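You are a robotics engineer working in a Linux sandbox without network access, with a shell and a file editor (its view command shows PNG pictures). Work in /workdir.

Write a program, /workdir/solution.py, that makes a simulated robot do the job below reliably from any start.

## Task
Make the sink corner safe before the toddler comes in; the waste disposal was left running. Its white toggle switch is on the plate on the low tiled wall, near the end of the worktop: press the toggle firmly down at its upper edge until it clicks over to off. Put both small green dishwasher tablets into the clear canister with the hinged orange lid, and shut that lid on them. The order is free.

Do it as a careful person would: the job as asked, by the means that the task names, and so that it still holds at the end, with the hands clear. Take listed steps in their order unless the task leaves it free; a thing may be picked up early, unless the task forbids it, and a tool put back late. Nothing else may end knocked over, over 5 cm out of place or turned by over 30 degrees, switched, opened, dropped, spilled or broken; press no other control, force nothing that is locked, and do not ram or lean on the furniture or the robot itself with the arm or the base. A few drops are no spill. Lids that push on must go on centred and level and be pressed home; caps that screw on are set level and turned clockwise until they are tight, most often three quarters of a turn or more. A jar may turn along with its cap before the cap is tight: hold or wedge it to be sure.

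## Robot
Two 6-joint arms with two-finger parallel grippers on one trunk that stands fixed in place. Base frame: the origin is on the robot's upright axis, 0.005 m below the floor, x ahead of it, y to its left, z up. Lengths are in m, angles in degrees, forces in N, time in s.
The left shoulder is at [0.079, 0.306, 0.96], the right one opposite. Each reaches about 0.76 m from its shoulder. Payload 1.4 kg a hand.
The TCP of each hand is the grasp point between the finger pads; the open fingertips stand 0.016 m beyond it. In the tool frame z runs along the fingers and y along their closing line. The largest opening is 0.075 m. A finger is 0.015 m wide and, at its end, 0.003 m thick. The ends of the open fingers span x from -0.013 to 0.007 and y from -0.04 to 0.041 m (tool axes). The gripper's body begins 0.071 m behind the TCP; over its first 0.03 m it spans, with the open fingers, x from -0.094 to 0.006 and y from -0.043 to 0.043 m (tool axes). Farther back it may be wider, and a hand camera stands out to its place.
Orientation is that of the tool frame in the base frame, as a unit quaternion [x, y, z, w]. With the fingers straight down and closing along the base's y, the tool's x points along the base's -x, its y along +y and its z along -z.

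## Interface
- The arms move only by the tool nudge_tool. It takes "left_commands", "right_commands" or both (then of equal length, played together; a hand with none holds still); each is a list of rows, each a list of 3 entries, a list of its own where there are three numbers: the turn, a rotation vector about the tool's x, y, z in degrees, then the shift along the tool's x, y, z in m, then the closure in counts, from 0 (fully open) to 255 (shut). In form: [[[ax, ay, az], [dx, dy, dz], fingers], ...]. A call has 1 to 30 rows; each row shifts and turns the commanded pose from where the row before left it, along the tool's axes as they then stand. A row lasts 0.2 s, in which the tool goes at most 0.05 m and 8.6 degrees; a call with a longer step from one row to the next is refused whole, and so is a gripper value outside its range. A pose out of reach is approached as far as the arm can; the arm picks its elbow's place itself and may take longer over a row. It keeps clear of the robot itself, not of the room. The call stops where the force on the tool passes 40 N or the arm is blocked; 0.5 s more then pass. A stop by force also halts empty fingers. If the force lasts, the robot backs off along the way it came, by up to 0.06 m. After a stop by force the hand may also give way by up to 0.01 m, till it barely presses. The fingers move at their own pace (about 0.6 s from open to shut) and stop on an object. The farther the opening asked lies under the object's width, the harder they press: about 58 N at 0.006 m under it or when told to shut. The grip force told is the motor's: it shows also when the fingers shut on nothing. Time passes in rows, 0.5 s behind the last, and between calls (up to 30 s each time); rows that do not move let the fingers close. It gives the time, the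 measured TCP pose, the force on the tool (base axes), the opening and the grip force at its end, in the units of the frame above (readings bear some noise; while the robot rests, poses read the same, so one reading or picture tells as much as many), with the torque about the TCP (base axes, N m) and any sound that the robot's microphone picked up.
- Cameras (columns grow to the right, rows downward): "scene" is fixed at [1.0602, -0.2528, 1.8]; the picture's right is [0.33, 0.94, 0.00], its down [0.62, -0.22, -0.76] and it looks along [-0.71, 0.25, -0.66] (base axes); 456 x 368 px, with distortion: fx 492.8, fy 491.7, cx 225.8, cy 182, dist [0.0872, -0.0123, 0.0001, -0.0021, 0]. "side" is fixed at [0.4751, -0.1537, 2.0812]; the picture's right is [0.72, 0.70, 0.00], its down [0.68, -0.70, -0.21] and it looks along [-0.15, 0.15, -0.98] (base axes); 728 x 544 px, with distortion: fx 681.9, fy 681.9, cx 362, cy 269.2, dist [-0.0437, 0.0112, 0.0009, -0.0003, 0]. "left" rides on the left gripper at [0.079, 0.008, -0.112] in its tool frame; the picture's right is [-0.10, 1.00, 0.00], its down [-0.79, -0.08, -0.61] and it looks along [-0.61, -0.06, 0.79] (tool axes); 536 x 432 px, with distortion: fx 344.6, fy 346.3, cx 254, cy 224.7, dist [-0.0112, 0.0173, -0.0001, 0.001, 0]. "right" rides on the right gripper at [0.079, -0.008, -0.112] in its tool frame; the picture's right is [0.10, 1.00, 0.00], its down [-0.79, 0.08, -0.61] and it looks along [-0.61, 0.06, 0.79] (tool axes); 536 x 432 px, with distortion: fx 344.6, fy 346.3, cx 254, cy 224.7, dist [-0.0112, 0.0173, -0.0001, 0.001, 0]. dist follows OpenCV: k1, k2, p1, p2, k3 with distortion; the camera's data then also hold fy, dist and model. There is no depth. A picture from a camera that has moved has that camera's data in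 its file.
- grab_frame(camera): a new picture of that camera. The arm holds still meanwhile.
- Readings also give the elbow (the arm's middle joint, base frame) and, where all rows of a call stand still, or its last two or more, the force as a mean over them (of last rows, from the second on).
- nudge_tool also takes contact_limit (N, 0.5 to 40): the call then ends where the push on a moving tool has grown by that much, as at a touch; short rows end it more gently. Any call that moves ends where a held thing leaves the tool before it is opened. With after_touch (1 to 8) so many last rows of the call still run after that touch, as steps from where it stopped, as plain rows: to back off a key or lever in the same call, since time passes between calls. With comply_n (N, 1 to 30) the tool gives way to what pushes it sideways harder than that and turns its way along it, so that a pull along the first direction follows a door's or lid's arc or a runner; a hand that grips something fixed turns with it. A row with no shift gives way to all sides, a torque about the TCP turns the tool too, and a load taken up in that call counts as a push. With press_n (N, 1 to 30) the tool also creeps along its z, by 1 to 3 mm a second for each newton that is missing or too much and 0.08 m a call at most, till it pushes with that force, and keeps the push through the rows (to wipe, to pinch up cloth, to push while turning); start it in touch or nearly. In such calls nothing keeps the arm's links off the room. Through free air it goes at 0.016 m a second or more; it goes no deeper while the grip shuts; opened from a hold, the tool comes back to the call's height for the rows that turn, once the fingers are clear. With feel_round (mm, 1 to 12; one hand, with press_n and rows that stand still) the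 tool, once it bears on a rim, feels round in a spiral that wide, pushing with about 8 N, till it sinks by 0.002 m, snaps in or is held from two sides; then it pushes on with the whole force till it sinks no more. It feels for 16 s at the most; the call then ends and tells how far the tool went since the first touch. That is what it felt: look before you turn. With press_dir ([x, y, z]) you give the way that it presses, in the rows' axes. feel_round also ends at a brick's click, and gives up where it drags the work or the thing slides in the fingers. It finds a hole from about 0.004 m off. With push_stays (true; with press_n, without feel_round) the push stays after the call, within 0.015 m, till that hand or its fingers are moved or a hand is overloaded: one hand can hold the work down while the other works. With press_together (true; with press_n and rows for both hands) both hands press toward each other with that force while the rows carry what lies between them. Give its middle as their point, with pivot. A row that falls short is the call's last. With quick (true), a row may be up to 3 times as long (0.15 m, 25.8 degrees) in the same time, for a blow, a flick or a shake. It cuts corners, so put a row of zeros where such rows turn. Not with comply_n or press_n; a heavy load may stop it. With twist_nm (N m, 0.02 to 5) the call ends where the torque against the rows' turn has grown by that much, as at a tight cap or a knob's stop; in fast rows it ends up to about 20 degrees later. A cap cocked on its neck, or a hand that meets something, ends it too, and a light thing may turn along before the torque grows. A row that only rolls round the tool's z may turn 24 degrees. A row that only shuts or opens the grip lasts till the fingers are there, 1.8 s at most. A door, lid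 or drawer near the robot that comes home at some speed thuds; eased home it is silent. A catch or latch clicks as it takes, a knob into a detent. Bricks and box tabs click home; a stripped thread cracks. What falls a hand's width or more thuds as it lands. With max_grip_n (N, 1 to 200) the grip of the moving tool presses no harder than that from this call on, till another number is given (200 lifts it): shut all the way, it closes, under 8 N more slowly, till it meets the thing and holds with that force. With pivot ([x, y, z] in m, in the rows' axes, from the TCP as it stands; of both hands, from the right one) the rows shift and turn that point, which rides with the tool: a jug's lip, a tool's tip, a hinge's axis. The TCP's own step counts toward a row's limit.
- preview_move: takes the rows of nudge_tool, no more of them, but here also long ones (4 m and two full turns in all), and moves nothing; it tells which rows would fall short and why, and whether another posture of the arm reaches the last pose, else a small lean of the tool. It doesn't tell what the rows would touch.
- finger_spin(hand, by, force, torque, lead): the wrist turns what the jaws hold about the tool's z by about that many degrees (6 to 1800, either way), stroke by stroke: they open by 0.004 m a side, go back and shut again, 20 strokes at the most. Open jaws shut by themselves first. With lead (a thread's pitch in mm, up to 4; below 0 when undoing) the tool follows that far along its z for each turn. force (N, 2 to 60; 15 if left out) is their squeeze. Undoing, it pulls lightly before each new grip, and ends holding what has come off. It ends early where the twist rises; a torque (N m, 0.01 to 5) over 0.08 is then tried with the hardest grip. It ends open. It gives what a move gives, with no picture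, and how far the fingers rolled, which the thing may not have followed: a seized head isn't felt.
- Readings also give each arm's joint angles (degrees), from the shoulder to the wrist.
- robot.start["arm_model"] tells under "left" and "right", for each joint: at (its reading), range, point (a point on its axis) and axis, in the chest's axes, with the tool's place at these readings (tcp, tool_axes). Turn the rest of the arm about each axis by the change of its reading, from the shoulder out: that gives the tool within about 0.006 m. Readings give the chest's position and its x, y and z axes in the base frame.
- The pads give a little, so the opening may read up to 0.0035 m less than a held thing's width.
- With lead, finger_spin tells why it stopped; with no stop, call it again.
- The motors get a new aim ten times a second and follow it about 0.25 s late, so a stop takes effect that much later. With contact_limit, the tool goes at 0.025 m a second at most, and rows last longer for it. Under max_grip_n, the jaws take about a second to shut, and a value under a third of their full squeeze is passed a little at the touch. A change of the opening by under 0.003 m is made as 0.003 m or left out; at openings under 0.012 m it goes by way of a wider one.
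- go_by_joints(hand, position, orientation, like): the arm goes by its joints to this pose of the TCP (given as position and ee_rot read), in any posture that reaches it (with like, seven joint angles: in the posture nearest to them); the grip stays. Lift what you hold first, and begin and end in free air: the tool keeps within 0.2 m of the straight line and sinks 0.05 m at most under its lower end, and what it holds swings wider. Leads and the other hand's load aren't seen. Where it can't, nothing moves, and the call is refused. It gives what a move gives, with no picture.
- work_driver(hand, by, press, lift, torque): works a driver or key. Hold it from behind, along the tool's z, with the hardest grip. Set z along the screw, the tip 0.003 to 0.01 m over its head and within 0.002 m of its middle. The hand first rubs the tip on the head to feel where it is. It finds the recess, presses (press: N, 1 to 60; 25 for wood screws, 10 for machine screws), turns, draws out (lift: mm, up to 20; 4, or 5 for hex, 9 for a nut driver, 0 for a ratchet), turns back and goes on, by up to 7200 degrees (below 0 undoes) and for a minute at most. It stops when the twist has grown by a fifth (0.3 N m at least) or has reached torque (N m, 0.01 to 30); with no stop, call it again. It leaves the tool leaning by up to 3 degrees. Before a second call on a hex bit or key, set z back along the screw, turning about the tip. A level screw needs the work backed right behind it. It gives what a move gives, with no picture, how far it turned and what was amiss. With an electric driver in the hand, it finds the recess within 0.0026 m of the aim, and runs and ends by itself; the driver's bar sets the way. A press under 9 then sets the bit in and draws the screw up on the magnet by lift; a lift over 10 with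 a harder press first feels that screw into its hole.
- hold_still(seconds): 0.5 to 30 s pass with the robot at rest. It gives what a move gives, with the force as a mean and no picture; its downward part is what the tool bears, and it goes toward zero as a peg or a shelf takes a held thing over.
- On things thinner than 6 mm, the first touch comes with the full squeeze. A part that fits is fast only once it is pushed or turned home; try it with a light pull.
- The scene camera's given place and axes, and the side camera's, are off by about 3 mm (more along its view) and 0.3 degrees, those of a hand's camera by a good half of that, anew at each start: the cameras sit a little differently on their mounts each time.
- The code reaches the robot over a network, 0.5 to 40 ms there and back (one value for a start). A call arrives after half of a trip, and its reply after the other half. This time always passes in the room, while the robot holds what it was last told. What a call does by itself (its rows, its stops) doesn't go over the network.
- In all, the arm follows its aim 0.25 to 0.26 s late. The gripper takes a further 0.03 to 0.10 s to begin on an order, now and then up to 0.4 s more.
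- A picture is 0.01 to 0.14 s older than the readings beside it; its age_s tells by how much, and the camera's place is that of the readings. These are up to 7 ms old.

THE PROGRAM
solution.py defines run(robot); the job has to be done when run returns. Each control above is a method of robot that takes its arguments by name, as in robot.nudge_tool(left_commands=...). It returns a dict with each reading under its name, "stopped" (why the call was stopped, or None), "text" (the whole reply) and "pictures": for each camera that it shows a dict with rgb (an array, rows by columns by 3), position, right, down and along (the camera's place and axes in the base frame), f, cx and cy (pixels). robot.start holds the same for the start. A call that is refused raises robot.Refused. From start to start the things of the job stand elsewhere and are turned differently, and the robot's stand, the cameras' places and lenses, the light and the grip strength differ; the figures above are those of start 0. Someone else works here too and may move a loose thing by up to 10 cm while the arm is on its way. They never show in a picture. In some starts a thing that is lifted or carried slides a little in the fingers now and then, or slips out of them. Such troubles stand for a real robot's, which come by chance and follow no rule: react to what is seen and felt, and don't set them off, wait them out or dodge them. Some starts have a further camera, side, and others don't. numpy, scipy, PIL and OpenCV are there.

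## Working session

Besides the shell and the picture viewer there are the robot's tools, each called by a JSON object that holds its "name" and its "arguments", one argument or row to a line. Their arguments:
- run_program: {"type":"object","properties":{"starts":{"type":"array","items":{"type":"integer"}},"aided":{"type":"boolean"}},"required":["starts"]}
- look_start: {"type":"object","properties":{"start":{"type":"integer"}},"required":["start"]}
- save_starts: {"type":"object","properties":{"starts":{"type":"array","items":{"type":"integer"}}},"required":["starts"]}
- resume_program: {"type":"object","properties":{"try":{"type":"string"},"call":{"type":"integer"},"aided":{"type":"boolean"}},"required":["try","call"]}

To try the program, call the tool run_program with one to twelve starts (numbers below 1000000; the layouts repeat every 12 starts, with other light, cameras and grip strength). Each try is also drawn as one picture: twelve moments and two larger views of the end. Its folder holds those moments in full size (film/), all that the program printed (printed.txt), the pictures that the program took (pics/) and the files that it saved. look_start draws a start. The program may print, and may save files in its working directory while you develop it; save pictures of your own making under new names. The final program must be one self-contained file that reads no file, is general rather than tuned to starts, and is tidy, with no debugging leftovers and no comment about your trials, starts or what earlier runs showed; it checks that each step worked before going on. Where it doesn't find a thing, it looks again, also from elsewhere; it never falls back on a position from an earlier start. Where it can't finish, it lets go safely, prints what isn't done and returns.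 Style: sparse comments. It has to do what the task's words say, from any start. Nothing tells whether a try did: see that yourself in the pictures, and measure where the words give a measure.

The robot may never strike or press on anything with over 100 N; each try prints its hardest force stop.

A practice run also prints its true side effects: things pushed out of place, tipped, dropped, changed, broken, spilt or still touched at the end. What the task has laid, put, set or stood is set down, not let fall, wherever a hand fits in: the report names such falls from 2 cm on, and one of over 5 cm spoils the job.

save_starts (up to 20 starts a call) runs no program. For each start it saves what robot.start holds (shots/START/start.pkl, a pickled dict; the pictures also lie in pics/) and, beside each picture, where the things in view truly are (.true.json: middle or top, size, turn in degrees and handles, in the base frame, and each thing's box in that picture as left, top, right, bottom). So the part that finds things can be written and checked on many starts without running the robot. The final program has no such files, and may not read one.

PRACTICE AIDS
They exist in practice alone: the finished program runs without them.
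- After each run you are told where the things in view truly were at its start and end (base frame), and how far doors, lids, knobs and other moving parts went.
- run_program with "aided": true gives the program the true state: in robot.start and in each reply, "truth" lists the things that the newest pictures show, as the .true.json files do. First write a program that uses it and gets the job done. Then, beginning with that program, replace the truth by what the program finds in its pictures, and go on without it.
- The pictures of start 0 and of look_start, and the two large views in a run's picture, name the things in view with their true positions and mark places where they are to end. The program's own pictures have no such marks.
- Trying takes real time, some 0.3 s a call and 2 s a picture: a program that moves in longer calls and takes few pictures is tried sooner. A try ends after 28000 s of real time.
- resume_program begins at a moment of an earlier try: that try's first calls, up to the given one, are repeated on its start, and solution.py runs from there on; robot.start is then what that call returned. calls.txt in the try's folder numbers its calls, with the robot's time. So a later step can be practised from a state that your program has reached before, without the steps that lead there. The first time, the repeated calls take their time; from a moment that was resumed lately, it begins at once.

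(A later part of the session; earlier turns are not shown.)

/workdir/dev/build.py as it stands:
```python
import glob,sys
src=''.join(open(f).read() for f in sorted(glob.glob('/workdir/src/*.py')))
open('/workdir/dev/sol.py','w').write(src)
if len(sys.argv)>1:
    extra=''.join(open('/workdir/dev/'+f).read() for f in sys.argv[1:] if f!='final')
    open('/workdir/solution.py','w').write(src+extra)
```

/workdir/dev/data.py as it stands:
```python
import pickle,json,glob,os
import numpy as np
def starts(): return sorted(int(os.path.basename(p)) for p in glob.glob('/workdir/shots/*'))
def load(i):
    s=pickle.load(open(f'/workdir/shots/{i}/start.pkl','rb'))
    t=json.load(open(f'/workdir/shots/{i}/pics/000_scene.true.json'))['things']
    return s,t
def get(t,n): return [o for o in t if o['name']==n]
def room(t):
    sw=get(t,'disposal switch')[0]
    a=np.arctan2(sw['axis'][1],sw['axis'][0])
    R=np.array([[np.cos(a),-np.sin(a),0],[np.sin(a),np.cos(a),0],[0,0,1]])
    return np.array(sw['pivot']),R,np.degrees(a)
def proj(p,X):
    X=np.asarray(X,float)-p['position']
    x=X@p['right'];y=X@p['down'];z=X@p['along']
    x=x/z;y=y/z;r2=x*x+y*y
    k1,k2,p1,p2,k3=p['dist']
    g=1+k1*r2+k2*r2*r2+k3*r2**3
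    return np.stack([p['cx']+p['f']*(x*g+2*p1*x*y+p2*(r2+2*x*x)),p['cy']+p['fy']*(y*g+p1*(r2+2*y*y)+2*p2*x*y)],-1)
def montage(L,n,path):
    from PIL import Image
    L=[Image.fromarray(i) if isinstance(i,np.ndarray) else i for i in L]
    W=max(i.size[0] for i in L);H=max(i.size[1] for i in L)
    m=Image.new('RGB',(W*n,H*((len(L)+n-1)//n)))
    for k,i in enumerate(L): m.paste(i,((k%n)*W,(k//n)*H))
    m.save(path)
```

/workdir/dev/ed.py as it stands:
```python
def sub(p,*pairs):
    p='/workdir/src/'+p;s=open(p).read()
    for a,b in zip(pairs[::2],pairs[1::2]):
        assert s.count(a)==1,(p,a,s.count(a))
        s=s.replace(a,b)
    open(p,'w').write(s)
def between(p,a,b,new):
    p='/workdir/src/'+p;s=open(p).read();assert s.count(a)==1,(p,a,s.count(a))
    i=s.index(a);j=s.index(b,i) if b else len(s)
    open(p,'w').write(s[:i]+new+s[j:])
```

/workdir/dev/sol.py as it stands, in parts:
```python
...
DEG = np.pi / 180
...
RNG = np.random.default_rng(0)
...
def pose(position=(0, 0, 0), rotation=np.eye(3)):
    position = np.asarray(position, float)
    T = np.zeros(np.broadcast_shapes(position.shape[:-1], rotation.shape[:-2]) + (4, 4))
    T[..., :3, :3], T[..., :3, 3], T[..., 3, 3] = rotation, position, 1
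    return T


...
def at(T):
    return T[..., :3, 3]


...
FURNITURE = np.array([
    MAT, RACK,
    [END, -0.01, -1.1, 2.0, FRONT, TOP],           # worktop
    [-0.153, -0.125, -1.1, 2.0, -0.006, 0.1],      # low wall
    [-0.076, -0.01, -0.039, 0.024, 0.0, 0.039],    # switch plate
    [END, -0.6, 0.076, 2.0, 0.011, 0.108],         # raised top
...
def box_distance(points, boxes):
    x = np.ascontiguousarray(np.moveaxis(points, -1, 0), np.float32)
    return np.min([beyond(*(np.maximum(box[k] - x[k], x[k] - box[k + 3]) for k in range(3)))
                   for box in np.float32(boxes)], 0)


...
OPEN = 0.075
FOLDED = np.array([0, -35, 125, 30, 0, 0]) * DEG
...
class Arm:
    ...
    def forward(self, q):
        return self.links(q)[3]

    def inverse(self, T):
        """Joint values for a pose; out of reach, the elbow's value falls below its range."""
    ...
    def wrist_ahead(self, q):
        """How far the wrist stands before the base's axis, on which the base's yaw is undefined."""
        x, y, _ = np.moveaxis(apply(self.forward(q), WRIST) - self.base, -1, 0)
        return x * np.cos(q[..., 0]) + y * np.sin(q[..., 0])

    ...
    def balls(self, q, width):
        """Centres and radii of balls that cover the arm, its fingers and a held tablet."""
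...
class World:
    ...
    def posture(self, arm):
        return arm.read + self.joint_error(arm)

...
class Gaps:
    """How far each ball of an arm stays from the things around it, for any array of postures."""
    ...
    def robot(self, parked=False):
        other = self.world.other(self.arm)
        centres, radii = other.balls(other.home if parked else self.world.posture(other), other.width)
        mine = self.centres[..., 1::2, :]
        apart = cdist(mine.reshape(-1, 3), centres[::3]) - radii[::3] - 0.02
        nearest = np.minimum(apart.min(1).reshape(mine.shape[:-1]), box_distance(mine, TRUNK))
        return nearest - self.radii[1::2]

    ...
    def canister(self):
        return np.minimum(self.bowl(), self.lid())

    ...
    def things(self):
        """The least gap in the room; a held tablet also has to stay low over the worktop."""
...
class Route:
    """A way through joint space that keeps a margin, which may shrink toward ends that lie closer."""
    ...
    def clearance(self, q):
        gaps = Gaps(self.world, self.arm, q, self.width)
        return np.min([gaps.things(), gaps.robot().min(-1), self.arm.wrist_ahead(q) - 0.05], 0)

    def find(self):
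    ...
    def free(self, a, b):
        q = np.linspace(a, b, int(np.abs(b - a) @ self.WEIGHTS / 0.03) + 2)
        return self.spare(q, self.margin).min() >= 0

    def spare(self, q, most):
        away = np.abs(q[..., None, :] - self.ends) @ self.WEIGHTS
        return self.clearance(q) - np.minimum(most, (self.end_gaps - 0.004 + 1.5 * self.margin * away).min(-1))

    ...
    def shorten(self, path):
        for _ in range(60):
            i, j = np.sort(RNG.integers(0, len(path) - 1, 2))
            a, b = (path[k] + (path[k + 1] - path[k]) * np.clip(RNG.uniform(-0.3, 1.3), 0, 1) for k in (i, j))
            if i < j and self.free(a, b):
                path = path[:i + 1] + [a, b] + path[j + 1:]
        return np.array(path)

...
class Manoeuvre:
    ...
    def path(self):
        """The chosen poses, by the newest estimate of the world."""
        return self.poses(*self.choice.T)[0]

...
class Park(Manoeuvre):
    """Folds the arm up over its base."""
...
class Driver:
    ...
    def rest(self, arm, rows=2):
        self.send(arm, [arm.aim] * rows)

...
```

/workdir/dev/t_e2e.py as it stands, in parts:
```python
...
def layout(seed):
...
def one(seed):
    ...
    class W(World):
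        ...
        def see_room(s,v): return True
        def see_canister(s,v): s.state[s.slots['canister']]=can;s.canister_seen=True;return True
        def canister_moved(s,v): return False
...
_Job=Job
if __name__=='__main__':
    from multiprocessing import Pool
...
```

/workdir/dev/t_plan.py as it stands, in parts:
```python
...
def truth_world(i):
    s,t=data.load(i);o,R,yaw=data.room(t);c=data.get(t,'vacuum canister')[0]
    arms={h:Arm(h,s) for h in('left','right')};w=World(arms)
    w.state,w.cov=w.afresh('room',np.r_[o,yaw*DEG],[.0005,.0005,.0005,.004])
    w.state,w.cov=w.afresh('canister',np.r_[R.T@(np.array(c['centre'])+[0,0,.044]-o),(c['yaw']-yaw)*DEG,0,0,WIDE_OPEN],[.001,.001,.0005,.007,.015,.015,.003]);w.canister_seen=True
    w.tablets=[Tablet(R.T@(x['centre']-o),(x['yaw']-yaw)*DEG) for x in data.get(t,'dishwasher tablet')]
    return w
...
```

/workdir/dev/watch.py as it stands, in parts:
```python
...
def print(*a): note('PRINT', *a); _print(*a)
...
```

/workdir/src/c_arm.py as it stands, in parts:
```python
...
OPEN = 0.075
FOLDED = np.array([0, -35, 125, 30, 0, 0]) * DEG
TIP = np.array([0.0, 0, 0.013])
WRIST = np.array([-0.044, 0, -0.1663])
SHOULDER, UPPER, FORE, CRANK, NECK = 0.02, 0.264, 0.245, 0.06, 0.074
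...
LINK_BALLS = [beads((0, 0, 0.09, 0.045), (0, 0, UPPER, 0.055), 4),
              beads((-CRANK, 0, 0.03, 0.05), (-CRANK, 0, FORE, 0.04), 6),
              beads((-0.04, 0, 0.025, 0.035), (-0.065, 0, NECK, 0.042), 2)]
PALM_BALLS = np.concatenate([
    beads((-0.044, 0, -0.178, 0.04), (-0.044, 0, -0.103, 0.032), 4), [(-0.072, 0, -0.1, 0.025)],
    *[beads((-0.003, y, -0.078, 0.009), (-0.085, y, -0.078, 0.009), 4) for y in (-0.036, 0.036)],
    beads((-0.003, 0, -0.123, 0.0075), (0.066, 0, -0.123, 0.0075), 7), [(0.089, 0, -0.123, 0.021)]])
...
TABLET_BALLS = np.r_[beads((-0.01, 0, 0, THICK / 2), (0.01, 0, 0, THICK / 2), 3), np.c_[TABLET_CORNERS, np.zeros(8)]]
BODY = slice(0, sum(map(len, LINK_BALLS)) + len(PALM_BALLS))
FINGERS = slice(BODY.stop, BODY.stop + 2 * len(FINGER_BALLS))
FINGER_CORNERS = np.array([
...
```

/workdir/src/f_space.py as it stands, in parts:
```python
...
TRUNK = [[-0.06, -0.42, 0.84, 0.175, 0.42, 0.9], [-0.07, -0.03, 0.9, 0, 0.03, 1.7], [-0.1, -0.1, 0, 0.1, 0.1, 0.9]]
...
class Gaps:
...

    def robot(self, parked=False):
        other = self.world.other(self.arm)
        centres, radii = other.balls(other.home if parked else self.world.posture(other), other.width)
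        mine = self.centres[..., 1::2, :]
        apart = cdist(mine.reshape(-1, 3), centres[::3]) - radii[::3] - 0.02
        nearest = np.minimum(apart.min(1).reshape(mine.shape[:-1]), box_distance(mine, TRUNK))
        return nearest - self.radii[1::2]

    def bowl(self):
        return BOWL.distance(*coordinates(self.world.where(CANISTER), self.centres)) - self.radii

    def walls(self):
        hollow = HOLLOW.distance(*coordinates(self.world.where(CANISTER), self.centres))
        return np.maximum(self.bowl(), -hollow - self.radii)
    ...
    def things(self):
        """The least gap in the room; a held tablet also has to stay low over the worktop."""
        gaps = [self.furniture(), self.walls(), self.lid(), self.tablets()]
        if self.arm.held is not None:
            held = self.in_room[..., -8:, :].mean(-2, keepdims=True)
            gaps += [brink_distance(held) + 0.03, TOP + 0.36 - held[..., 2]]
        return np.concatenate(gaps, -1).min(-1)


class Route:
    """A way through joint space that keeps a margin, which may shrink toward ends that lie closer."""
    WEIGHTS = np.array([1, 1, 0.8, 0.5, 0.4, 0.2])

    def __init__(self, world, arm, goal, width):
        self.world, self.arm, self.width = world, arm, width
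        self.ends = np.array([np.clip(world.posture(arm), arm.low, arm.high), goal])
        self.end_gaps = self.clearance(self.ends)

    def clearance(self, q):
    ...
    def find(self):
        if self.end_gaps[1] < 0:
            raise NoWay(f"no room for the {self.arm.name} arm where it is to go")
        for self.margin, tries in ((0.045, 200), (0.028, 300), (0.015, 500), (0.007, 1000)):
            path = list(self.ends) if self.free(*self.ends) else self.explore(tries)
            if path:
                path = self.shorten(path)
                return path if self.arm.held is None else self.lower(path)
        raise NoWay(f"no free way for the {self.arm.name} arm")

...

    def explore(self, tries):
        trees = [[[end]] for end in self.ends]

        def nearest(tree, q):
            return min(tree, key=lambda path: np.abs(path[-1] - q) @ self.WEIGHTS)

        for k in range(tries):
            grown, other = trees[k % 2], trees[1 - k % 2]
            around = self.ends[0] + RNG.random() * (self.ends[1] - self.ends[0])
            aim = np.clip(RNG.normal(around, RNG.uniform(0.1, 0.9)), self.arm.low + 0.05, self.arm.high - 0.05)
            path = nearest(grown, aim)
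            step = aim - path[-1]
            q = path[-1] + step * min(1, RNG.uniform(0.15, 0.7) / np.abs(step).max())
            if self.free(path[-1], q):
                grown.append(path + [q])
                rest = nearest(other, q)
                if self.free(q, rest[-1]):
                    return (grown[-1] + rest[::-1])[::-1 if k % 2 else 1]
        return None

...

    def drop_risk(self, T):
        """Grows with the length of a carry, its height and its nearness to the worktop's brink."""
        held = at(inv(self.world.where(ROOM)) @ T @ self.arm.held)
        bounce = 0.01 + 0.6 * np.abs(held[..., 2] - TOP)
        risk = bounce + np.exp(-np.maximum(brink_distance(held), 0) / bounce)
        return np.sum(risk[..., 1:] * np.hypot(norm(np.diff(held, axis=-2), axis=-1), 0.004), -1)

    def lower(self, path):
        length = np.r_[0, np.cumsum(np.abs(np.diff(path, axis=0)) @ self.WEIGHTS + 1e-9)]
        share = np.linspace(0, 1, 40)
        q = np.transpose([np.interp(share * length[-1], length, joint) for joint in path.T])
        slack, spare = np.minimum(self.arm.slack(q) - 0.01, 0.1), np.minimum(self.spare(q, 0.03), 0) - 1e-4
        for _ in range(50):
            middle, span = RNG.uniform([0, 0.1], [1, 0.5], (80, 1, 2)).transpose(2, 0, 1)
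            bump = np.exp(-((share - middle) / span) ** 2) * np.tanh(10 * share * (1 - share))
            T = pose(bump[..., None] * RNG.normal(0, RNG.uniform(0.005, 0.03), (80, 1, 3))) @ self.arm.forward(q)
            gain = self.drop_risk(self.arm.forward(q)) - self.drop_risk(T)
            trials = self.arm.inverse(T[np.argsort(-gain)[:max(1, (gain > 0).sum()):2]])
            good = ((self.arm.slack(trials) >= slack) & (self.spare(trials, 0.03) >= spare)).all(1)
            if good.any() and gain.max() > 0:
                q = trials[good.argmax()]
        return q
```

```bash
cd /workdir/dev && export OMP_NUM_THREADS=1 && cat > t_out.py <<'E'
from t_e2e import *
np.set_printoptions(precision=3)
P={}
for i in data.starts():
    w=truth_world(i)
    for a in w.arms.values(): P.setdefault((a.name,*np.round(a.read/DEG/4).astype(int)),[]).append((i,a.read))
def one(seed):
    R=np.random.default_rng(seed);sol.RNG=np.random.default_rng(seed)
    i,room,can,tabs=layout(seed);w=truth_world(i);w.state[w.slots['room']]=room+np.r_[R.normal(0,.02,2),0,0];w.state[w.slots['canister']]=can;w.tablets=tabs;out=[]
    for a in w.arms.values():
        g=Gaps(w,a,a.read,OPEN);D=np.array([(box_distance(g.in_room,[b])-g.radii).min() for b in FURNITURE])
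        if min(np.delete(D,[6,7,13]).min(),g.canister().min(),D.min()+.03)<-.008: return []
    for a in w.arms.values():
        if Gaps(w,a,a.home,OPEN).things()<.06: a.home=a.inverse(Park(w,a).path[0])
        r=Route(w,a,a.home,OPEN);t0=time.time()
        try: r.find();m=r.margin
        except NoWay as e: m=-1
        out.append((seed,a.name,m,r.end_gaps,w['room'],a.read/DEG,round(time.time()-t0,1)));a.read=a.home
    return out
if __name__=='__main__':
    for k,v in P.items(): print(k[0],(v[0][1]/DEG).round(),len(v))
    from multiprocessing import Pool
    O=sum(Pool(2).map(one,range(600)),[]);print(len(O),np.unique([o[2] for o in O],return_counts=True))
    for o in O:
        if o[2]<.01: print(*o)
E
time python3 t_out.py
```

```text
left [16. 26. 94. 60.  0. 17.] 10
right [-36.  21. 133.  25.   0. -36.] 9
left [-0. 26. 92. 62.  0.  0.] 1
right [ -0.   8. 118.  53.  -0.  -0.] 8
left [  0.   8. 118.  53.  -0.   0.] 11
right [ 0. 27. 93. 60.  0. -0.] 33
left [-0. 27. 93. 60.  0.  0.] 34
right [ 11.   8. 119.  53.  -0.  11.] 14
right [ 11.   8. 119.  54.  -0.  11.] 1
left [ 16.   7. 119.  54.  -0.  16.] 8
right [-40.  90.  57.  32.  -0. -40.] 6
left [-0.  5. 88. 88. -0.  0.] 8
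right [-36.   1.  91.  88.   0. -36.] 8
left [ 15.   7. 118.  56.  -0.  16.] 2
left [36.  1. 91. 87. -0. 36.] 2
left [16. 26. 93. 62. -0. 16.] 2
left [-0. 52. 51. 77. -0.  0.] 1
right [11. -2. 96. 57. -2. 11.] 1
left [-11.   8. 119.  53.   0. -11.] 1
1060 (array([-1.   ,  0.007,  0.015,  0.028,  0.045]), array([ 14,  14,  10,  24, 998]))
53 right -1 [0.011 0.083] [ 0.483 -0.323  1.027 -0.112] [-40.1  89.5  57.2  32.    0.1 -40.3] 4.7
54 right -1 [0.005 0.084] [ 0.454 -0.257  1.028  0.071] [-35.9  20.9 133.4  25.3   0.2 -36.5] 4.5
79 right -1 [0.014 0.083] [ 0.494 -0.329  1.034 -0.098] [-40.1  89.6  57.   32.1  -0.4 -40.5] 4.7
85 right 0.007 [0.007 0.086] [ 0.502 -0.356  1.025 -0.112] [-40.1  89.5  57.1  32.    0.1 -40.3] 3.9
103 right 0.007 [0.011 0.087] [ 0.496 -0.336  1.036 -0.122] [-40.1  89.5  57.   32.1  -0.4 -40.5] 3.8
154 right 0.007 [0.003 0.084] [ 0.488 -0.277  1.028 -0.043] [-35.9  20.9 133.4  25.3   0.2 -36.5] 2.9
164 right 0.007 [0.014 0.058] [ 0.53  -0.333  1.036 -0.051] [-40.1  89.5  57.   32.1  -0.4 -40.5] 3.3
178 right -1 [0.002 0.075] [ 0.482 -0.332  1.036 -0.082] [-40.1  89.5  57.   32.1  -0.4 -40.5] 4.5
186 right 0.007 [0.01  0.084] [ 0.467 -0.255  1.035  0.049] [-35.9  21.  133.4  25.3   0.3 -36.5] 3.7
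190 right -1 [0.019 0.083] [ 0.485 -0.257  1.028 -0.019] [-35.9  20.9 133.4  25.3   0.2 -36.5] 4.7
198 right -1 [0.006 0.085] [ 0.468 -0.322  1.023 -0.135] [-39.9  89.5  57.   32.    0.1 -40.2] 4.6
243 right -1 [-0.003  0.083] [ 0.463 -0.259  1.026 -0.033] [-35.9  20.9 133.4  25.3   0.2 -36.5] 4.2
246 right 0.007 [0.003 0.08 ] [ 0.486 -0.339  1.025 -0.024] [-40.1  89.5  57.1  32.    0.1 -40.3] 2.9
247 right 0.007 [-0.002  0.084] [ 0.461 -0.262  1.028 -0.023] [-35.9  20.9 133.4  25.3   0.2 -36.5] 4.2
257 right 0.007 [0.003 0.077] [ 0.486 -0.336  1.027 -0.118] [-40.1  89.5  57.2  32.    0.1 -40.3] 4.1
354 right -1 [0.004 0.082] [ 0.451 -0.316  1.025 -0.105] [-40.1  89.5  57.1  32.    0.1 -40.3] 4.7
377 right 0.007 [-0.004  0.086] [ 0.477 -0.273  1.038  0.039] [-35.9  21.  133.4  25.3   0.3 -36.5] 3.9
395 right 0.007 [0.003 0.082] [ 0.467 -0.265  1.029  0.026] [-35.9  21.  133.4  25.3   0.3 -36.5] 3.3
432 right 0.007 [-0.007  0.089] [ 0.488 -0.366  1.027 -0.082] [-40.1  89.5  57.2  32.    0.1 -40.3] 4.4
439 right 0.007 [0.014 0.085] [ 0.462 -0.249  1.029  0.057] [-35.9  21.  133.4  25.3   0.3 -36.5] 4.6
448 right -1 [0.004 0.086] [ 0.495 -0.348  1.027 -0.093] [-40.1  89.5  57.2  32.    0.1 -40.3] 4.6
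463 right -1 [0.003 0.082] [ 0.479 -0.333  1.025 -0.138] [-40.1  89.5  57.1  32.    0.1 -40.3] 4.9
479 right -1 [-0.002  0.084] [ 0.485 -0.342  1.025 -0.114] [-40.1  89.5  57.1  32.    0.1 -40.3] 4.8
510 right 0.007 [-0.002  0.084] [ 0.491 -0.351  1.023 -0.101] [-39.8  89.6  57.   32.6  -0.3 -40.1] 3.6
511 right -1 [-0.004  0.085] [ 0.472 -0.331  1.027 -0.083] [-40.1  89.5  57.2  32.    0.1 -40.3] 4.7
525 right -1 [0.015 0.085] [ 0.469 -0.31   1.025 -0.115] [-40.1  89.5  57.1  32.    0.1 -40.3] 4.6
582 right -1 [-0.007  0.076] [ 0.47  -0.333  1.025 -0.079] [-40.1  89.5  57.1  32.    0.1 -40.3] 4.7
590 right 0.007 [-0.002  0.088] [ 0.472 -0.31   1.022  0.132] [-36.6  21.  133.5  25.7   0.3 -36. ] 2.9
real	2m16.582s
user	4m22.119s
sys	0m1.238s
```

```bash
cd /workdir/dev && export OMP_NUM_THREADS=1 && cat > t_out2.py <<'E'
from t_out import *
HARD=[53,54,79,85,103,154,164,178,186,190,198,243,246,247,257,354,377,395,432,439,448,463,479,510,511,525,582,590]
def extent(self,a,b):
    q=np.linspace(a,b,int(np.abs(b-a)@self.WEIGHTS/0.03)+2)
    return q[np.minimum.accumulate(self.spare(q,self.margin))>=0]
def explore(self,tries):
    trees=[[[end]] for end in self.ends]
    def grow(tree,aim,most):
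        path=tree[(np.abs([p[-1] for p in tree]-aim)@self.WEIGHTS).argmin()]
        step=aim-path[-1]
        q=extent(self,path[-1],path[-1]+step*min(1,most/(np.abs(step).max()+1e-9)))
        if len(q)>2 or len(q) and np.allclose(q[-1],aim): tree.append(path+[q[-1]]);return True
    for k in range(tries):
        grown,other=trees[k%2],trees[1-k%2]
        around=self.ends[0]+sol.RNG.random()*(self.ends[1]-self.ends[0])
        if MODE>1 and sol.RNG.random()<.5: around=grown[sol.RNG.integers(len(grown))][-1]
        aim=np.clip(sol.RNG.normal(around,sol.RNG.uniform(0.1,0.9)*(1 if MODE<3 else np.sqrt(.6/self.WEIGHTS))),self.arm.low+0.05,self.arm.high-0.05)
        if grow(grown,aim,sol.RNG.uniform(.15,.7)) and grow(other,grown[-1][-1],9) and np.allclose(grown[-1][-1],other[-1][-1]):
            return trees[0][-1]+trees[1][-1][-2::-1]
MODE=int(sys.argv[1])
if MODE: Route.explore=explore
if __name__=='__main__':
    from multiprocessing import Pool
    O=[o for o in sum(Pool(2).map(one,HARD),[]) if o[1]=='right'];print(MODE,np.unique([o[2] for o in O],return_counts=True),np.mean([o[-1] for o in O]),[o[0] for o in O if o[2]<0])
E
for m in 1 2 3; do python3 t_out2.py $m; done
```

```text
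1 (array([-1.   ,  0.007,  0.015,  0.045]), array([16,  9,  2,  1])) 4.635714285714286 [53, 54, 79, 85, 178, 186, 198, 243, 257, 354, 432, 463, 479, 511, 525, 582]
2 (array([-1.   ,  0.007,  0.015,  0.028]), array([12,  9,  6,  1])) 5.635714285714285 [79, 85, 178, 198, 247, 354, 395, 463, 479, 511, 525, 582]
3 (array([-1.   ,  0.007,  0.015]), array([18,  6,  4])) 6.075000000000001 [54, 79, 85, 103, 154, 178, 186, 198, 243, 257, 354, 432, 463, 479, 510, 511, 525, 582]
```

```bash
cd /workdir/dev && export OMP_NUM_THREADS=1 && cat > t_out3.py <<'E'
from t_out import *
def setup(seed):
    R=np.random.default_rng(seed);sol.RNG=np.random.default_rng(seed)
    i,room,can,tabs=layout(seed);w=truth_world(i);w.state[w.slots['room']]=room+np.r_[R.normal(0,.02,2),0,0];w.state[w.slots['canister']]=can;w.tablets=tabs
    w.arms['left'].read=FOLDED;a=w.arms['right'];a.home=a.inverse(Park(w,a).path[0]);return w,a
def one(seed):
    w,a=setup(seed);r=Route(w,a,a.home,OPEN);R=sol.RNG
    for r.margin in (0.007,0,-.01,-.02,-.04):
        r.end_gaps=np.array([1,1]) if r.margin<0 else r.end_gaps
        p=r.explore(600)
        if p: break
    p=r.shorten(p)
    length=np.r_[0,np.cumsum(np.abs(np.diff(p,axis=0))@r.WEIGHTS+1e-9)];share=np.linspace(0,1,60)
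    q=np.transpose([np.interp(share*length[-1],length,j) for j in p.T]);f=lambda q:np.exp(-r.clearance(q)/.008).sum(-1)+3*np.square(np.diff(q,axis=-2)).sum((-1,-2))
    c0=r.clearance(q).min();t0=time.time()
    for _ in range(150):
        m,s=R.uniform([0,.04],[1,.3],(30,1,2)).transpose(2,0,1);b=np.exp(-((share-m)/s)**2)*np.tanh(20*share*(1-share))
        T=np.clip(q+b[...,None]*R.normal(0,R.uniform(.02,.2),(30,1,6)),a.low+.03,a.high-.03);T[0]=q;q=T[f(T).argmin()]
    o='%d margin %.3f from %.3f to %.3f %.0fs\n'%(seed,r.margin,c0,r.clearance(q)[3:].min(),time.time()-t0)
    for x in q[::5]:
        g=Gaps(w,a,x,OPEN);D=np.array([box_distance(g.in_room,[b])-g.radii for b in FURNITURE]);k=np.unravel_index(D.argmin(),D.shape)
        o+='   %s box %d ball %d %.3f robot %.3f ball %d wa %.3f tcp %s\n'%((x/DEG).round(),*k,D.min(),g.robot().min(),2*g.robot().argmin()+1,a.wrist_ahead(x),at(a.forward(x)))
    return o
if __name__=='__main__':
    from multiprocessing import Pool
    for o in Pool(2).map(one,[79,243,354,190]): print(o)
E
python3 t_out3.py
```

```text
multiprocessing.pool.RemoteTraceback: 
"""
Traceback (most recent call last):
  File "/workdir/dev/t_out3.py", line 12, in one
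    p=r.shorten(p)
  File "/workdir/dev/sol.py", line 999, in shorten
    i, j = np.sort(RNG.integers(0, len(path) - 1, 2))
                                   ~~~^^^^^^
TypeError: object of type 'NoneType' has no len()
"""

The above exception was the direct cause of the following exception:

Traceback (most recent call last):
  File "/workdir/dev/t_out3.py", line 26, in <module>
    for o in Pool(2).map(one,[79,243,354,190]): print(o)
             ~~~~~~~~~~~^^^^^^^^^^^^^^^^^^^^^^
TypeError: object of type 'NoneType' has no len()
```

View /workdir/start0/pics/000_side.png

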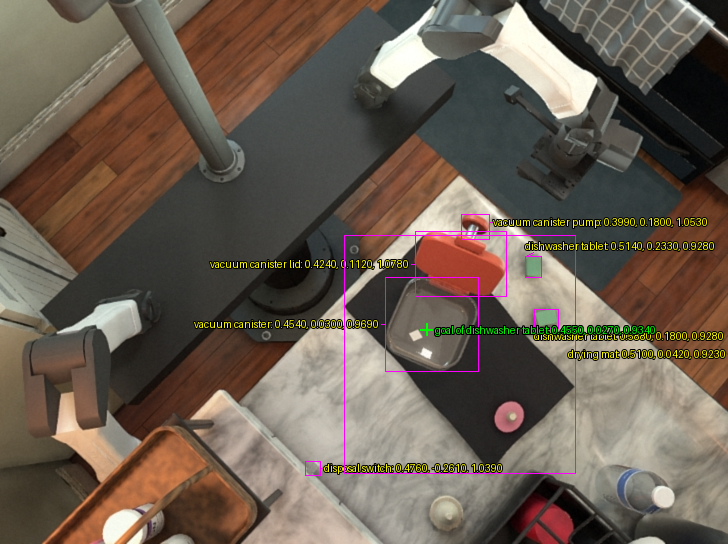

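```bash
cd /workdir/dev && export OMP_NUM_THREADS=1 && sed -i 's/(0.007,0,-.01,-.02,-.04)/(0.007,0,-.01,-.02,-.04,-.07,-.2)/' t_out3.py && python3 t_out3.py; python3 -c "
from t_plan import *
w=truth_world(0);a=w.arms['right'];print(a.low/DEG,a.high/DEG)"
```

```text
79 margin -0.040 from -0.038 to 0.035 7s
   [-40.  90.  57.  32.  -0. -40.] box 3 ball 3 0.014 robot 0.014 ball 1 wa 0.471 tcp [ 0.38  -0.605  0.549]
   [-60.  72.  74.  39.  -3. -39.] box 5 ball 4 0.043 robot 0.059 ball 1 wa 0.452 tcp [ 0.25  -0.657  0.634]
   [-66.  63.  86.  43.  -3. -36.] box 5 ball 4 0.065 robot 0.080 ball 1 wa 0.417 tcp [ 0.183 -0.625  0.671]
   [-68.  50.  95.  43.  -7. -30.] box 14 ball 11 0.072 robot 0.107 ball 1 wa 0.402 tcp [ 0.189 -0.618  0.729]
   [-69.  32. 102.  46.  -7. -29.] box 5 ball 9 0.073 robot 0.137 ball 1 wa 0.378 tcp [ 0.183 -0.617  0.814]
   [-70.  18. 113.  51.  -7. -31.] box 5 ball 10 0.085 robot 0.103 ball 47 wa 0.325 tcp [ 0.153 -0.57   0.858]
   [-67.   5. 117.  52.  -9. -29.] box 5 ball 11 0.064 robot 0.091 ball 41 wa 0.292 tcp [ 0.169 -0.55   0.902]
   [-59. -11. 126.  52. -13. -31.] box 5 ball 11 0.053 robot 0.047 ball 35 wa 0.233 tcp [ 0.189 -0.491  0.923]
   [-49. -30. 128.  57. -15. -23.] box 5 ball 50 0.046 robot 0.083 ball 51 wa 0.171 tcp [ 0.213 -0.434  0.979]
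   [-18. -46. 137.  61. -13. -18.] box 5 ball 11 0.065 robot 0.066 ball 33 wa 0.112 tcp [ 0.212 -0.324  0.969]
   [  4. -38. 133.  57. -11.  -7.] box 3 ball 68 0.035 robot 0.082 ball 33 wa 0.143 tcp [ 0.237 -0.26   0.973]
   [ 21. -26. 119.  39. -12.  -5.] box 13 ball 3 0.059 robot 0.145 ball 1 wa 0.207 tcp [ 0.328 -0.165  1.051]

243 margin -0.020 from -0.019 to -0.000 7s
   [-36.  21. 133.  25.   0. -36.] box 5 ball 7 -0.003 robot 0.035 ball 31 wa 0.275 tcp [ 0.239 -0.463  0.772]
   [-65.   9. 130.  30.  -0. -33.] box 5 ball 10 0.068 robot 0.076 ball 47 wa 0.282 tcp [ 0.158 -0.56   0.831]
   [-67.  -1. 123.  32.   0. -35.] box 5 ball 11 0.048 robot 0.124 ball 47 wa 0.287 tcp [ 0.164 -0.61   0.91 ]
   [-67. -14. 125.  41.  -1. -40.] box 5 ball 11 0.072 robot 0.120 ball 47 wa 0.241 tcp [ 0.15 -0.58  0.96]
   [-63. -23. 129.  44.   5. -43.] box 5 ball 11 0.073 robot 0.104 ball 41 wa 0.205 tcp [ 0.138 -0.551  0.973]
   [-56. -29. 131.  49.   3. -35.] box 5 ball 11 0.058 robot 0.072 ball 33 wa 0.182 tcp [ 0.161 -0.509  0.97 ]
   [-46. -37. 133.  55.  11. -38.] box 6 ball 11 0.053 robot 0.063 ball 33 wa 0.147 tcp [ 0.154 -0.48   0.986]
   [-39. -46. 139.  49.   6. -32.] box 3 ball 50 0.046 robot 0.055 ball 33 wa 0.124 tcp [ 0.185 -0.453  0.981]
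   [-31. -62. 132.  36.   2. -55.] box 5 ball 34 0.044 robot 0.081 ball 1 wa 0.068 tcp [ 0.226 -0.45   1.135]
   [  4. -57. 118.  11. -16. -30.] box 6 ball 51 0.003 robot 0.091 ball 1 wa 0.050 tcp [ 0.277 -0.259  1.316]
   [ 20. -33. 116.  -0. -35. -13.] box 13 ball 3 0.016 robot 0.136 ball 1 wa 0.186 tcp [ 0.342 -0.103  1.254]
   [ 31. -19. 113.   8. -21.  -3.] box 13 ball 3 0.052 robot 0.151 ball 1 wa 0.253 tcp [ 0.37  -0.047  1.162]

354 margin -0.200 from -0.096 to -0.065 7s
   [-40.  90.  57.  32.   0. -40.] box 3 ball 3 0.004 robot 0.015 ball 1 wa 0.471 tcp [ 0.379 -0.606  0.55 ]
   [-70.  84.  75.  75.  28. -34.] box 5 ball 4 0.091 robot 0.036 ball 1 wa 0.365 tcp [ 0.045 -0.552  0.688]
   [-85.  91. 111.  82.  25. -33.] box 13 ball 65 0.045 robot 0.016 ball 33 wa 0.178 tcp [-0.028 -0.357  0.792]
   [-103.   91.  105.   56.   17.  -36.] box 13 ball 32 0.015 robot 0.025 ball 1 wa 0.203 tcp [-0.021 -0.33   0.67 ]
   [-79.  77.  78.  27. -10.  -9.] box 14 ball 11 -0.005 robot 0.054 ball 1 wa 0.436 tcp [ 0.156 -0.677  0.589]
   [-28.  71.  37.  28. -18. -26.] box 3 ball 3 -0.054 robot 0.063 ball 1 wa 0.573 tcp [ 0.655 -0.582  0.826]
   [  9.  29.  54.  17.  -7. -16.] box 6 ball 5 0.008 robot 0.141 ball 1 wa 0.456 tcp [ 0.665 -0.195  1.202]
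   [ 44.  24.  59. -20. -26. -39.] box 5 ball 2 0.112 robot 0.147 ball 1 wa 0.431 tcp [0.454 0.142 1.368]
   [ 78.  18.  45. -20.   7. -70.] box 5 ball 2 0.172 robot 0.075 ball 7 wa 0.345 tcp [0.216 0.144 1.534]
   [ 85.   9.  54. -31.   6. -79.] box 5 ball 2 0.177 robot 0.043 ball 9 wa 0.288 tcp [0.152 0.073 1.583]
   [ 82.  -4.  59. -29.   2. -74.] box 13 ball 4 0.146 robot 0.063 ball 49 wa 0.199 tcp [ 0.147 -0.028  1.624]
   [ 56. -26.  81. -16.   4. -45.] box 13 ball 4 0.056 robot 0.145 ball 1 wa 0.120 tcp [ 0.235 -0.119  1.551]

190 margin 0.007 from 0.008 to 0.021 7s
   [-36.  21. 133.  25.   0. -36.] box 3 ball 50 0.019 robot 0.035 ball 31 wa 0.275 tcp [ 0.239 -0.463  0.771]
   [-49.  11. 134.  26.  -3. -33.] box 5 ball 10 0.055 robot 0.050 ball 47 wa 0.272 tcp [ 0.219 -0.508  0.808]
   [-54.  -8. 136.  33.  -8. -24.] box 5 ball 11 0.047 robot 0.048 ball 47 wa 0.237 tcp [ 0.211 -0.5    0.874]
   [-57. -23. 138.  39. -13. -18.] box 5 ball 11 0.072 robot 0.061 ball 39 wa 0.197 tcp [ 0.209 -0.483  0.923]
   [-45. -33. 139.  45. -21. -19.] box 3 ball 50 0.037 robot 0.069 ball 55 wa 0.164 tcp [ 0.239 -0.417  0.95 ]
   [-35. -46. 143.  50. -26. -17.] box 5 ball 50 0.057 robot 0.065 ball 55 wa 0.120 tcp [ 0.232 -0.347  0.956]
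   [-20. -49. 145.  55. -31. -11.] box 3 ball 68 0.059 robot 0.055 ball 55 wa 0.108 tcp [ 0.22  -0.274  0.953]
   [ -5. -50. 145.  51. -35.  -9.] box 3 ball 68 0.047 robot 0.073 ball 55 wa 0.109 tcp [ 0.219 -0.223  0.967]
   [ 11. -42. 143.  40. -39.  -7.] box 5 ball 11 0.030 robot 0.091 ball 33 wa 0.143 tcp [ 0.232 -0.167  0.981]
   [ 20. -32. 136.  29. -18.  -1.] box 13 ball 3 0.021 robot 0.115 ball 31 wa 0.186 tcp [ 0.297 -0.161  0.989]
   [ 33. -16. 126.  25. -10.  -0.] box 5 ball 12 0.052 robot 0.129 ball 31 wa 0.250 tcp [ 0.326 -0.093  0.988]
   [ 33. -12. 113.  23.  -8.   1.] box 13 ball 3 0.069 robot 0.156 ball 1 wa 0.277 tcp [ 0.373 -0.065  1.064]

[-148.    -88.     15.76  -88.    -88.   -118.  ] [173. 118. 175.  88.  88. 118.]
```

```bash
cd /workdir/dev && export OMP_NUM_THREADS=1 && PYTHONPATH=. python3 - <<'E'
from ed import *
sub('c_arm.py','''FOLDED = np.array([0, -35, 125, 30, 0, 0]) * DEG
''','''FOLDED = np.array([0, -35, 125, 30, 0, 0]) * DEG
TUCKED = np.array([0, -48, 138, 58, 0, 0]) * DEG
''')
sub('f_space.py','''            around = self.ends[0] + RNG.random() * (self.ends[1] - self.ends[0])
            aim = np.clip(RNG.normal(around, RNG.uniform(0.1, 0.9)), self.arm.low + 0.05, self.arm.high - 0.05)
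''','''            aim = self.waypoint()
''',
'''    def explore(self, tries):
''','''    def waypoint(self):
        """A posture about the direct way or, for tight places, about a detour with the arm tucked in."""
        around, spread = self.ends[0] + RNG.random() * (self.ends[1] - self.ends[0]), RNG.uniform(0.1, 0.9)
        if self.arm.held is None and RNG.random() < 0.4:
            around, spread = around + min(1, 1.6 * RNG.random()) * (TUCKED - around), np.r_[0.9, [0.3 * spread] * 5]
        return np.clip(RNG.normal(around, spread), self.arm.low + 0.05, self.arm.high - 0.05)

    def explore(self, tries):
''',
'''                return path if self.arm.held is None else self.lower(path)
''','''                if self.arm.held is not None:
                    return self.lower(path)
                return self.widen(path) if self.margin < 0.04 else path
''',
'''    def lower(self, path):
        length = np.r_[0, np.cumsum(np.abs(np.diff(path, axis=0)) @ self.WEIGHTS + 1e-9)]
        share = np.linspace(0, 1, 40)
        q = np.transpose([np.interp(share * length[-1], length, joint) for joint in path.T])
''','''    def lower(self, path):
        q = self.spaced(path, 40)
''',
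'''            middle, span = RNG.uniform([0, 0.1], [1, 0.5], (80, 1, 2)).transpose(2, 0, 1)
            bump = np.exp(-((share - middle) / span) ** 2) * np.tanh(10 * share * (1 - share))
            T = pose(bump[..., None] * RNG.normal(0, RNG.uniform(0.005, 0.03), (80, 1, 3))) @ self.arm.forward(q)
''','''            T = pose(bumps((80, len(q), 3), RNG.uniform(0.005, 0.03), 0.5)) @ self.arm.forward(q)
''',
'''    def drop_risk(self, T):
''','''    def spaced(self, path, count):
        length = np.r_[0, np.cumsum(np.abs(np.diff(path, axis=0)) @ self.WEIGHTS + 1e-9)]
        return np.transpose([np.interp(np.linspace(0, length[-1], count), length, joint) for joint in path.T])

    def widen(self, path):
        q = self.spaced(path, 70)
        for _ in range(100):
            trials = np.r_[[q], q + bumps((24, len(q), 6), RNG.uniform(0.02, 0.2), 0.25)]
            trials = np.clip(trials, np.minimum(q, self.arm.low + 0.05), np.maximum(q, self.arm.high - 0.05))
            tightness = np.exp(-self.clearance(trials) / 0.012).sum(1)
            q = trials[(tightness + 2 * np.square(np.diff(trials, axis=1)).sum((1, 2))).argmin()]
        return q if all(map(self.free, q, q[1:])) else path

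    def drop_risk(self, T):
''',
'''class Route:
''','''def bumps(shape, height, span):
    """Random smooth changes to a path, which leave its ends as they are."""
    count, points, size = shape
    share = np.linspace(0, 1, points)[:, None]
    middle, span = RNG.uniform([0, span / 5], [1, span], (1, 1, count, 2)).T
    bump = np.exp(-((share - middle) / span) ** 2) * np.tanh(10 * share * (1 - share))
    return bump * RNG.normal(0, height, (count, 1, size))


class Route:
''')
E
python3 build.py && sed -i 's/try: r.find();m=r.margin/try: p=r.find();m=r.margin;q=r.spaced(p,100);r.end_gaps=np.r_[r.end_gaps,r.clearance(q[8:]).min(),len(p)]/' t_out.py && sed -i 's/;print(MODE/;[print(*o) for o in O];print(MODE/' t_out2.py && python3 t_out2.py 0
```

```text
53 right 0.007 [ 0.011  0.082  0.041 70.   ] [ 0.483 -0.323  1.027 -0.112] [-40.1  89.5  57.2  32.    0.1 -40.3] 7.0
54 right 0.015 [ 0.005  0.084  0.039 70.   ] [ 0.454 -0.257  1.028  0.071] [-35.9  20.9 133.4  25.3   0.2 -36.5] 5.9
79 right 0.028 [ 0.014  0.083  0.04  70.   ] [ 0.494 -0.329  1.034 -0.098] [-40.1  89.6  57.   32.1  -0.4 -40.5] 5.5
85 right 0.028 [ 0.007  0.086  0.039 70.   ] [ 0.502 -0.356  1.025 -0.112] [-40.1  89.5  57.1  32.    0.1 -40.3] 5.3
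103 right 0.015 [ 0.011  0.087  0.042 70.   ] [ 0.496 -0.336  1.036 -0.122] [-40.1  89.5  57.   32.1  -0.4 -40.5] 5.9
154 right 0.015 [ 0.003  0.084  0.032 70.   ] [ 0.488 -0.277  1.028 -0.043] [-35.9  20.9 133.4  25.3   0.2 -36.5] 5.8
164 right 0.028 [ 0.014  0.088  0.05  70.   ] [ 0.53  -0.333  1.036 -0.051] [-40.1  89.5  57.   32.1  -0.4 -40.5] 5.0
178 right 0.007 [ 0.002  0.083  0.044 70.   ] [ 0.482 -0.332  1.036 -0.082] [-40.1  89.5  57.   32.1  -0.4 -40.5] 6.9
186 right 0.015 [ 0.01   0.084  0.038 70.   ] [ 0.467 -0.255  1.035  0.049] [-35.9  21.  133.4  25.3   0.3 -36.5] 5.6
190 right 0.015 [ 0.019  0.083  0.026 70.   ] [ 0.485 -0.257  1.028 -0.019] [-35.9  20.9 133.4  25.3   0.2 -36.5] 6.2
198 right 0.007 [ 0.006  0.085  0.03  70.   ] [ 0.468 -0.322  1.023 -0.135] [-39.9  89.5  57.   32.    0.1 -40.2] 9.1
243 right 0.015 [-0.003  0.083  0.03  70.   ] [ 0.463 -0.259  1.026 -0.033] [-35.9  20.9 133.4  25.3   0.2 -36.5] 6.7
246 right 0.015 [ 0.003  0.08   0.037 70.   ] [ 0.486 -0.339  1.025 -0.024] [-40.1  89.5  57.1  32.    0.1 -40.3] 6.1
247 right 0.007 [-0.002  0.084  0.03  70.   ] [ 0.461 -0.262  1.028 -0.023] [-35.9  20.9 133.4  25.3   0.2 -36.5] 7.8
257 right 0.028 [ 0.003  0.077  0.039 70.   ] [ 0.486 -0.336  1.027 -0.118] [-40.1  89.5  57.2  32.    0.1 -40.3] 5.8
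354 right 0.007 [ 0.004  0.079  0.032 70.   ] [ 0.451 -0.316  1.025 -0.105] [-40.1  89.5  57.1  32.    0.1 -40.3] 9.3
377 right 0.015 [-0.004  0.086  0.045 70.   ] [ 0.477 -0.273  1.038  0.039] [-35.9  21.  133.4  25.3   0.3 -36.5] 6.6
395 right 0.015 [ 0.003  0.082  0.039 70.   ] [ 0.467 -0.265  1.029  0.026] [-35.9  21.  133.4  25.3   0.3 -36.5] 6.6
432 right 0.028 [-0.007  0.089  0.042 70.   ] [ 0.488 -0.366  1.027 -0.082] [-40.1  89.5  57.2  32.    0.1 -40.3] 5.9
439 right 0.015 [ 0.014  0.085  0.038 70.   ] [ 0.462 -0.249  1.029  0.057] [-35.9  21.  133.4  25.3   0.3 -36.5] 6.6
448 right 0.028 [ 0.004  0.086  0.041 70.   ] [ 0.495 -0.348  1.027 -0.093] [-40.1  89.5  57.2  32.    0.1 -40.3] 6.0
463 right 0.007 [ 0.003  0.081  0.037 70.   ] [ 0.479 -0.333  1.025 -0.138] [-40.1  89.5  57.1  32.    0.1 -40.3] 8.2
479 right 0.028 [-0.002  0.083  0.038 70.   ] [ 0.485 -0.342  1.025 -0.114] [-40.1  89.5  57.1  32.    0.1 -40.3] 6.3
510 right 0.015 [-0.002  0.084  0.039 70.   ] [ 0.491 -0.351  1.023 -0.101] [-39.8  89.6  57.   32.6  -0.3 -40.1] 7.2
511 right 0.015 [-0.004  0.085  0.04  70.   ] [ 0.472 -0.331  1.027 -0.083] [-40.1  89.5  57.2  32.    0.1 -40.3] 7.2
525 right 0.007 [ 0.015  0.084  0.032 70.   ] [ 0.469 -0.31   1.025 -0.115] [-40.1  89.5  57.1  32.    0.1 -40.3] 8.5
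582 right 0.015 [-0.007  0.079  0.039 70.   ] [ 0.47  -0.333  1.025 -0.079] [-40.1  89.5  57.1  32.    0.1 -40.3] 6.9
590 right 0.028 [-0.002  0.088  0.05  70.   ] [ 0.472 -0.31   1.022  0.132] [-36.6  21.  133.5  25.7   0.3 -36. ] 6.1
0 (array([0.007, 0.015, 0.028]), array([ 7, 13,  8])) 6.642857142857143 []
```

```bash
cd /workdir/dev && export OMP_NUM_THREADS=1 && python3 - <<'E'
from t_out import *
w=truth_world(0);a=w.arms['right'];w.arms['left'].read=FOLDED
def own(q):
    c,r=a.balls(q,OPEN);base=np.broadcast_to(a.base+[[0,0,0],[0,0,-.04]],c.shape[:-2]+(2,3))
    U=np.concatenate([c[...,:3,:],base],-2);ru=np.r_[r[:3],.055,.05]
    return (norm(c[...,12:,None,:]-U[...,None,:,:],axis=-1)-r[12:,None]-ru).min((-1,-2))
print(own(FOLDED),own(TUCKED),own(np.array([0,-50,145,55,-35,-9])*DEG),[own(v[0][1]).round(3) for v in P.values()])
r=Route(w,a,FOLDED,OPEN);q=np.array([r.waypoint() for _ in range(20000)]);q=q[r.clearance(q)>.01];o=own(q);print(len(q),(o<0).mean(),(o<.02).mean());print((q[o<0][:10]/DEG).round())
E
```

```text
0.10452923822580781 -0.006871721386901251 -0.03540889200645367 [np.float64(0.121), np.float64(0.117), np.float64(0.11), np.float64(0.066), np.float64(0.066), np.float64(0.113), np.float64(0.113), np.float64(0.069), np.float64(0.067), np.float64(0.073), np.float64(0.246), np.float64(0.046), np.float64(0.089), np.float64(0.07), np.float64(0.09), np.float64(0.116), np.float64(0.11), np.float64(0.118), np.float64(0.07)]
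5476 0.2699050401753105 0.4348064280496713
[[ 18. -46. 138.  56.  -2.  -1.]
 [-85. -36. 146.  50.   2. -16.]
 [-41. -46. 137.  60.  -0.  -2.]
 [  9. -52. 145.  67.  -1. -13.]
 [-56. -58. 142.  63.  17.  -5.]
 [ 17. -43. 138.  52.  -6.  -1.]
 [-69. -51. 140.  58.  -1.  -5.]
 [-16. -47. 139.  58.  -2.  -0.]
 [-89. -38. 142.  42.  -5.  -5.]
 [-39. -45. 142.  60. -13.   5.]]
```

```bash
cd /workdir/dev && export OMP_NUM_THREADS=1 && PYTHONPATH=. python3 - <<'E'
from ed import *
sub('c_arm.py','[0, -48, 138, 58, 0, 0]','[0, -50, 130, 52, 0, 0]',
'''BODY = slice(0, sum(map(len, LINK_BALLS)) + len(PALM_BALLS))
''','''LINKS = slice(0, sum(map(len, LINK_BALLS)))
BODY = slice(0, LINKS.stop + len(PALM_BALLS))
''')
between('f_space.py','    def robot(self, parked=False):','    def bowl(self):','''    def robot(self, parked=False):
        """From the other arm and the trunk, and for the hand also from its own upper arm."""
        other = self.world.other(self.arm)
        centres, radii = other.balls(other.home if parked else self.world.posture(other), other.width)
        mine = self.centres[..., 2::2, :]
        apart = cdist(mine.reshape(-1, 3), centres[2::3]) - radii[2::3] - 0.02
        nearest = np.minimum(apart.min(1).reshape(mine.shape[:-1]), box_distance(mine, TRUNK))
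        hand, upper = (self.centres[..., k, :] - self.arm.base for k in (slice(LINKS.stop, None), [2]))
        along = np.clip(np.sum(hand * upper, -1) / np.sum(upper * upper, -1), 0, 1)
        own = norm(hand - along[..., None] * upper, axis=-1) - 0.05
        return np.concatenate([nearest - self.radii[2::2], own - self.radii[LINKS.stop:]], -1)

''')
E
python3 build.py && python3 t_out2.py 0 | cut -c1-60
```

```text
53 right 0.007 [ 0.011  0.077  0.04  70.   ] [ 0.483 -0.323 
54 right 0.007 [ 0.005  0.084  0.034 70.   ] [ 0.454 -0.257 
79 right 0.015 [ 0.014  0.085  0.046 70.   ] [ 0.494 -0.329 
85 right 0.028 [ 0.007  0.086  0.05  70.   ] [ 0.502 -0.356 
103 right 0.028 [ 0.011  0.086  0.048 70.   ] [ 0.496 -0.336
154 right 0.015 [ 0.003  0.083  0.038 70.   ] [ 0.488 -0.277
164 right 0.028 [ 0.037  0.051  0.051 70.   ] [ 0.53  -0.333
178 right 0.007 [ 0.002  0.083  0.038 70.   ] [ 0.482 -0.332
186 right 0.015 [ 0.01   0.085  0.034 70.   ] [ 0.467 -0.255
190 right 0.007 [ 0.019  0.084  0.034 70.   ] [ 0.485 -0.257
198 right 0.007 [ 0.006  0.085  0.041 70.   ] [ 0.468 -0.322
243 right -1 [-0.003  0.083] [ 0.463 -0.259  1.026 -0.033] [
246 right 0.028 [ 0.003  0.079  0.046 70.   ] [ 0.486 -0.339
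247 right 0.007 [-0.002  0.084  0.025 70.   ] [ 0.461 -0.262
257 right 0.015 [ 0.003  0.086  0.045 70.   ] [ 0.486 -0.336
354 right -1 [0.004 0.083] [ 0.451 -0.316  1.025 -0.105] [-4
377 right 0.015 [-0.004  0.085  0.04  70.   ] [ 0.477 -0.273
395 right 0.015 [ 0.003  0.084  0.037 70.   ] [ 0.467 -0.265
432 right 0.015 [-0.007  0.088  0.043 70.   ] [ 0.488 -0.366
439 right 0.015 [ 0.014  0.083  0.037 70.   ] [ 0.462 -0.249
448 right 0.028 [ 0.004  0.086  0.049 70.   ] [ 0.495 -0.348
463 right 0.007 [ 0.003  0.083  0.042 70.   ] [ 0.479 -0.333
479 right 0.015 [-0.002  0.083  0.047 70.   ] [ 0.485 -0.342
510 right 0.028 [-0.002  0.084  0.046 70.   ] [ 0.491 -0.351
511 right 0.007 [-0.004  0.085  0.039 70.   ] [ 0.472 -0.331
525 right 0.007 [ 0.016  0.085  0.032 70.   ] [ 0.469 -0.31 
582 right 0.007 [-0.007  0.08   0.038 70.   ] [ 0.47  -0.333
590 right 0.015 [-0.002  0.088  0.045 70.   ] [ 0.472 -0.31 
0 (array([-1.   ,  0.007,  0.015,  0.028]), array([ 2, 10, 1
```

```bash
cd /workdir/dev && export OMP_NUM_THREADS=1 && cat > t_out4.py <<'E'
from t_out3 import *
def variant(v):
    share,sp,conn=v
    def waypoint(self):
        R=sol.RNG
        around,spread=self.ends[0]+R.random()*(self.ends[1]-self.ends[0]),R.uniform(.1,.9)
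        if R.random()<share: around,spread=around+min(1,1.6*R.random())*(TUCKED-around),np.r_[.9,spread*np.array(sp)]
        return np.clip(R.normal(around,spread),self.arm.low+.05,self.arm.high-.05)
    def explore(self,tries):
        trees=[[[e]] for e in self.ends];R=sol.RNG
        def nearest(tree,q): return tree[(np.abs([p[-1] for p in tree]-q)@self.WEIGHTS).argmin()]
        for k in range(tries):
            grown,other=trees[k%2],trees[1-k%2];aim=waypoint(self);path=nearest(grown,aim);step=aim-path[-1]
            q=path[-1]+step*min(1,R.uniform(*conn)/np.abs(step).max())
            if self.free(path[-1],q):
                grown.append(path+[q]);rest=nearest(other,q)
                if self.free(q,rest[-1]): return k
        return tries
    return explore
V=[(.4,[.3]*5,(.15,.7)),(.7,[.3]*5,(.15,.7)),(.4,[.15]*5,(.15,.7)),(.4,[.2,.2,.3,.6,.6],(.15,.7)),(.4,[.3]*5,(.3,2)),(.7,[.2,.2,.3,.6,.6],(.3,2))]
def two(seed):
    w,a=setup(seed);r=Route(w,a,a.home,OPEN);r.margin=.015
    return [np.mean([variant(v)(r,1500) for _ in range(3)]) for v in V]
if __name__=='__main__':
    from multiprocessing import Pool
    O=np.array(Pool(2).map(two,[53,54,178,190,243,247,354,525,463,582]));print(O.round(),O.mean(0))
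E
time python3 t_out4.py
```

```text
[[ 244.  336.  638.  572.  376.  319.]
 [ 635.  243.  523.  664.  661.  493.]
 [ 439.  263.  305.  318.  178.  296.]
 [1089.  998. 1260.  783.  683. 1088.]
 [1500. 1500. 1500. 1318. 1500. 1500.]
 [1500. 1410. 1352. 1344. 1500.  809.]
 [1177. 1214. 1500. 1416. 1456.  869.]
 [ 808. 1500. 1411.  763. 1214. 1058.]
 [ 493.  465.  582.  506.  408.  374.]
 [ 448.  356.  308.  532.  465.  328.]] [833.133 828.533 937.933 821.567 843.9   713.333]
real	3m43.577s
user	6m42.780s
sys	0m0.192s
```

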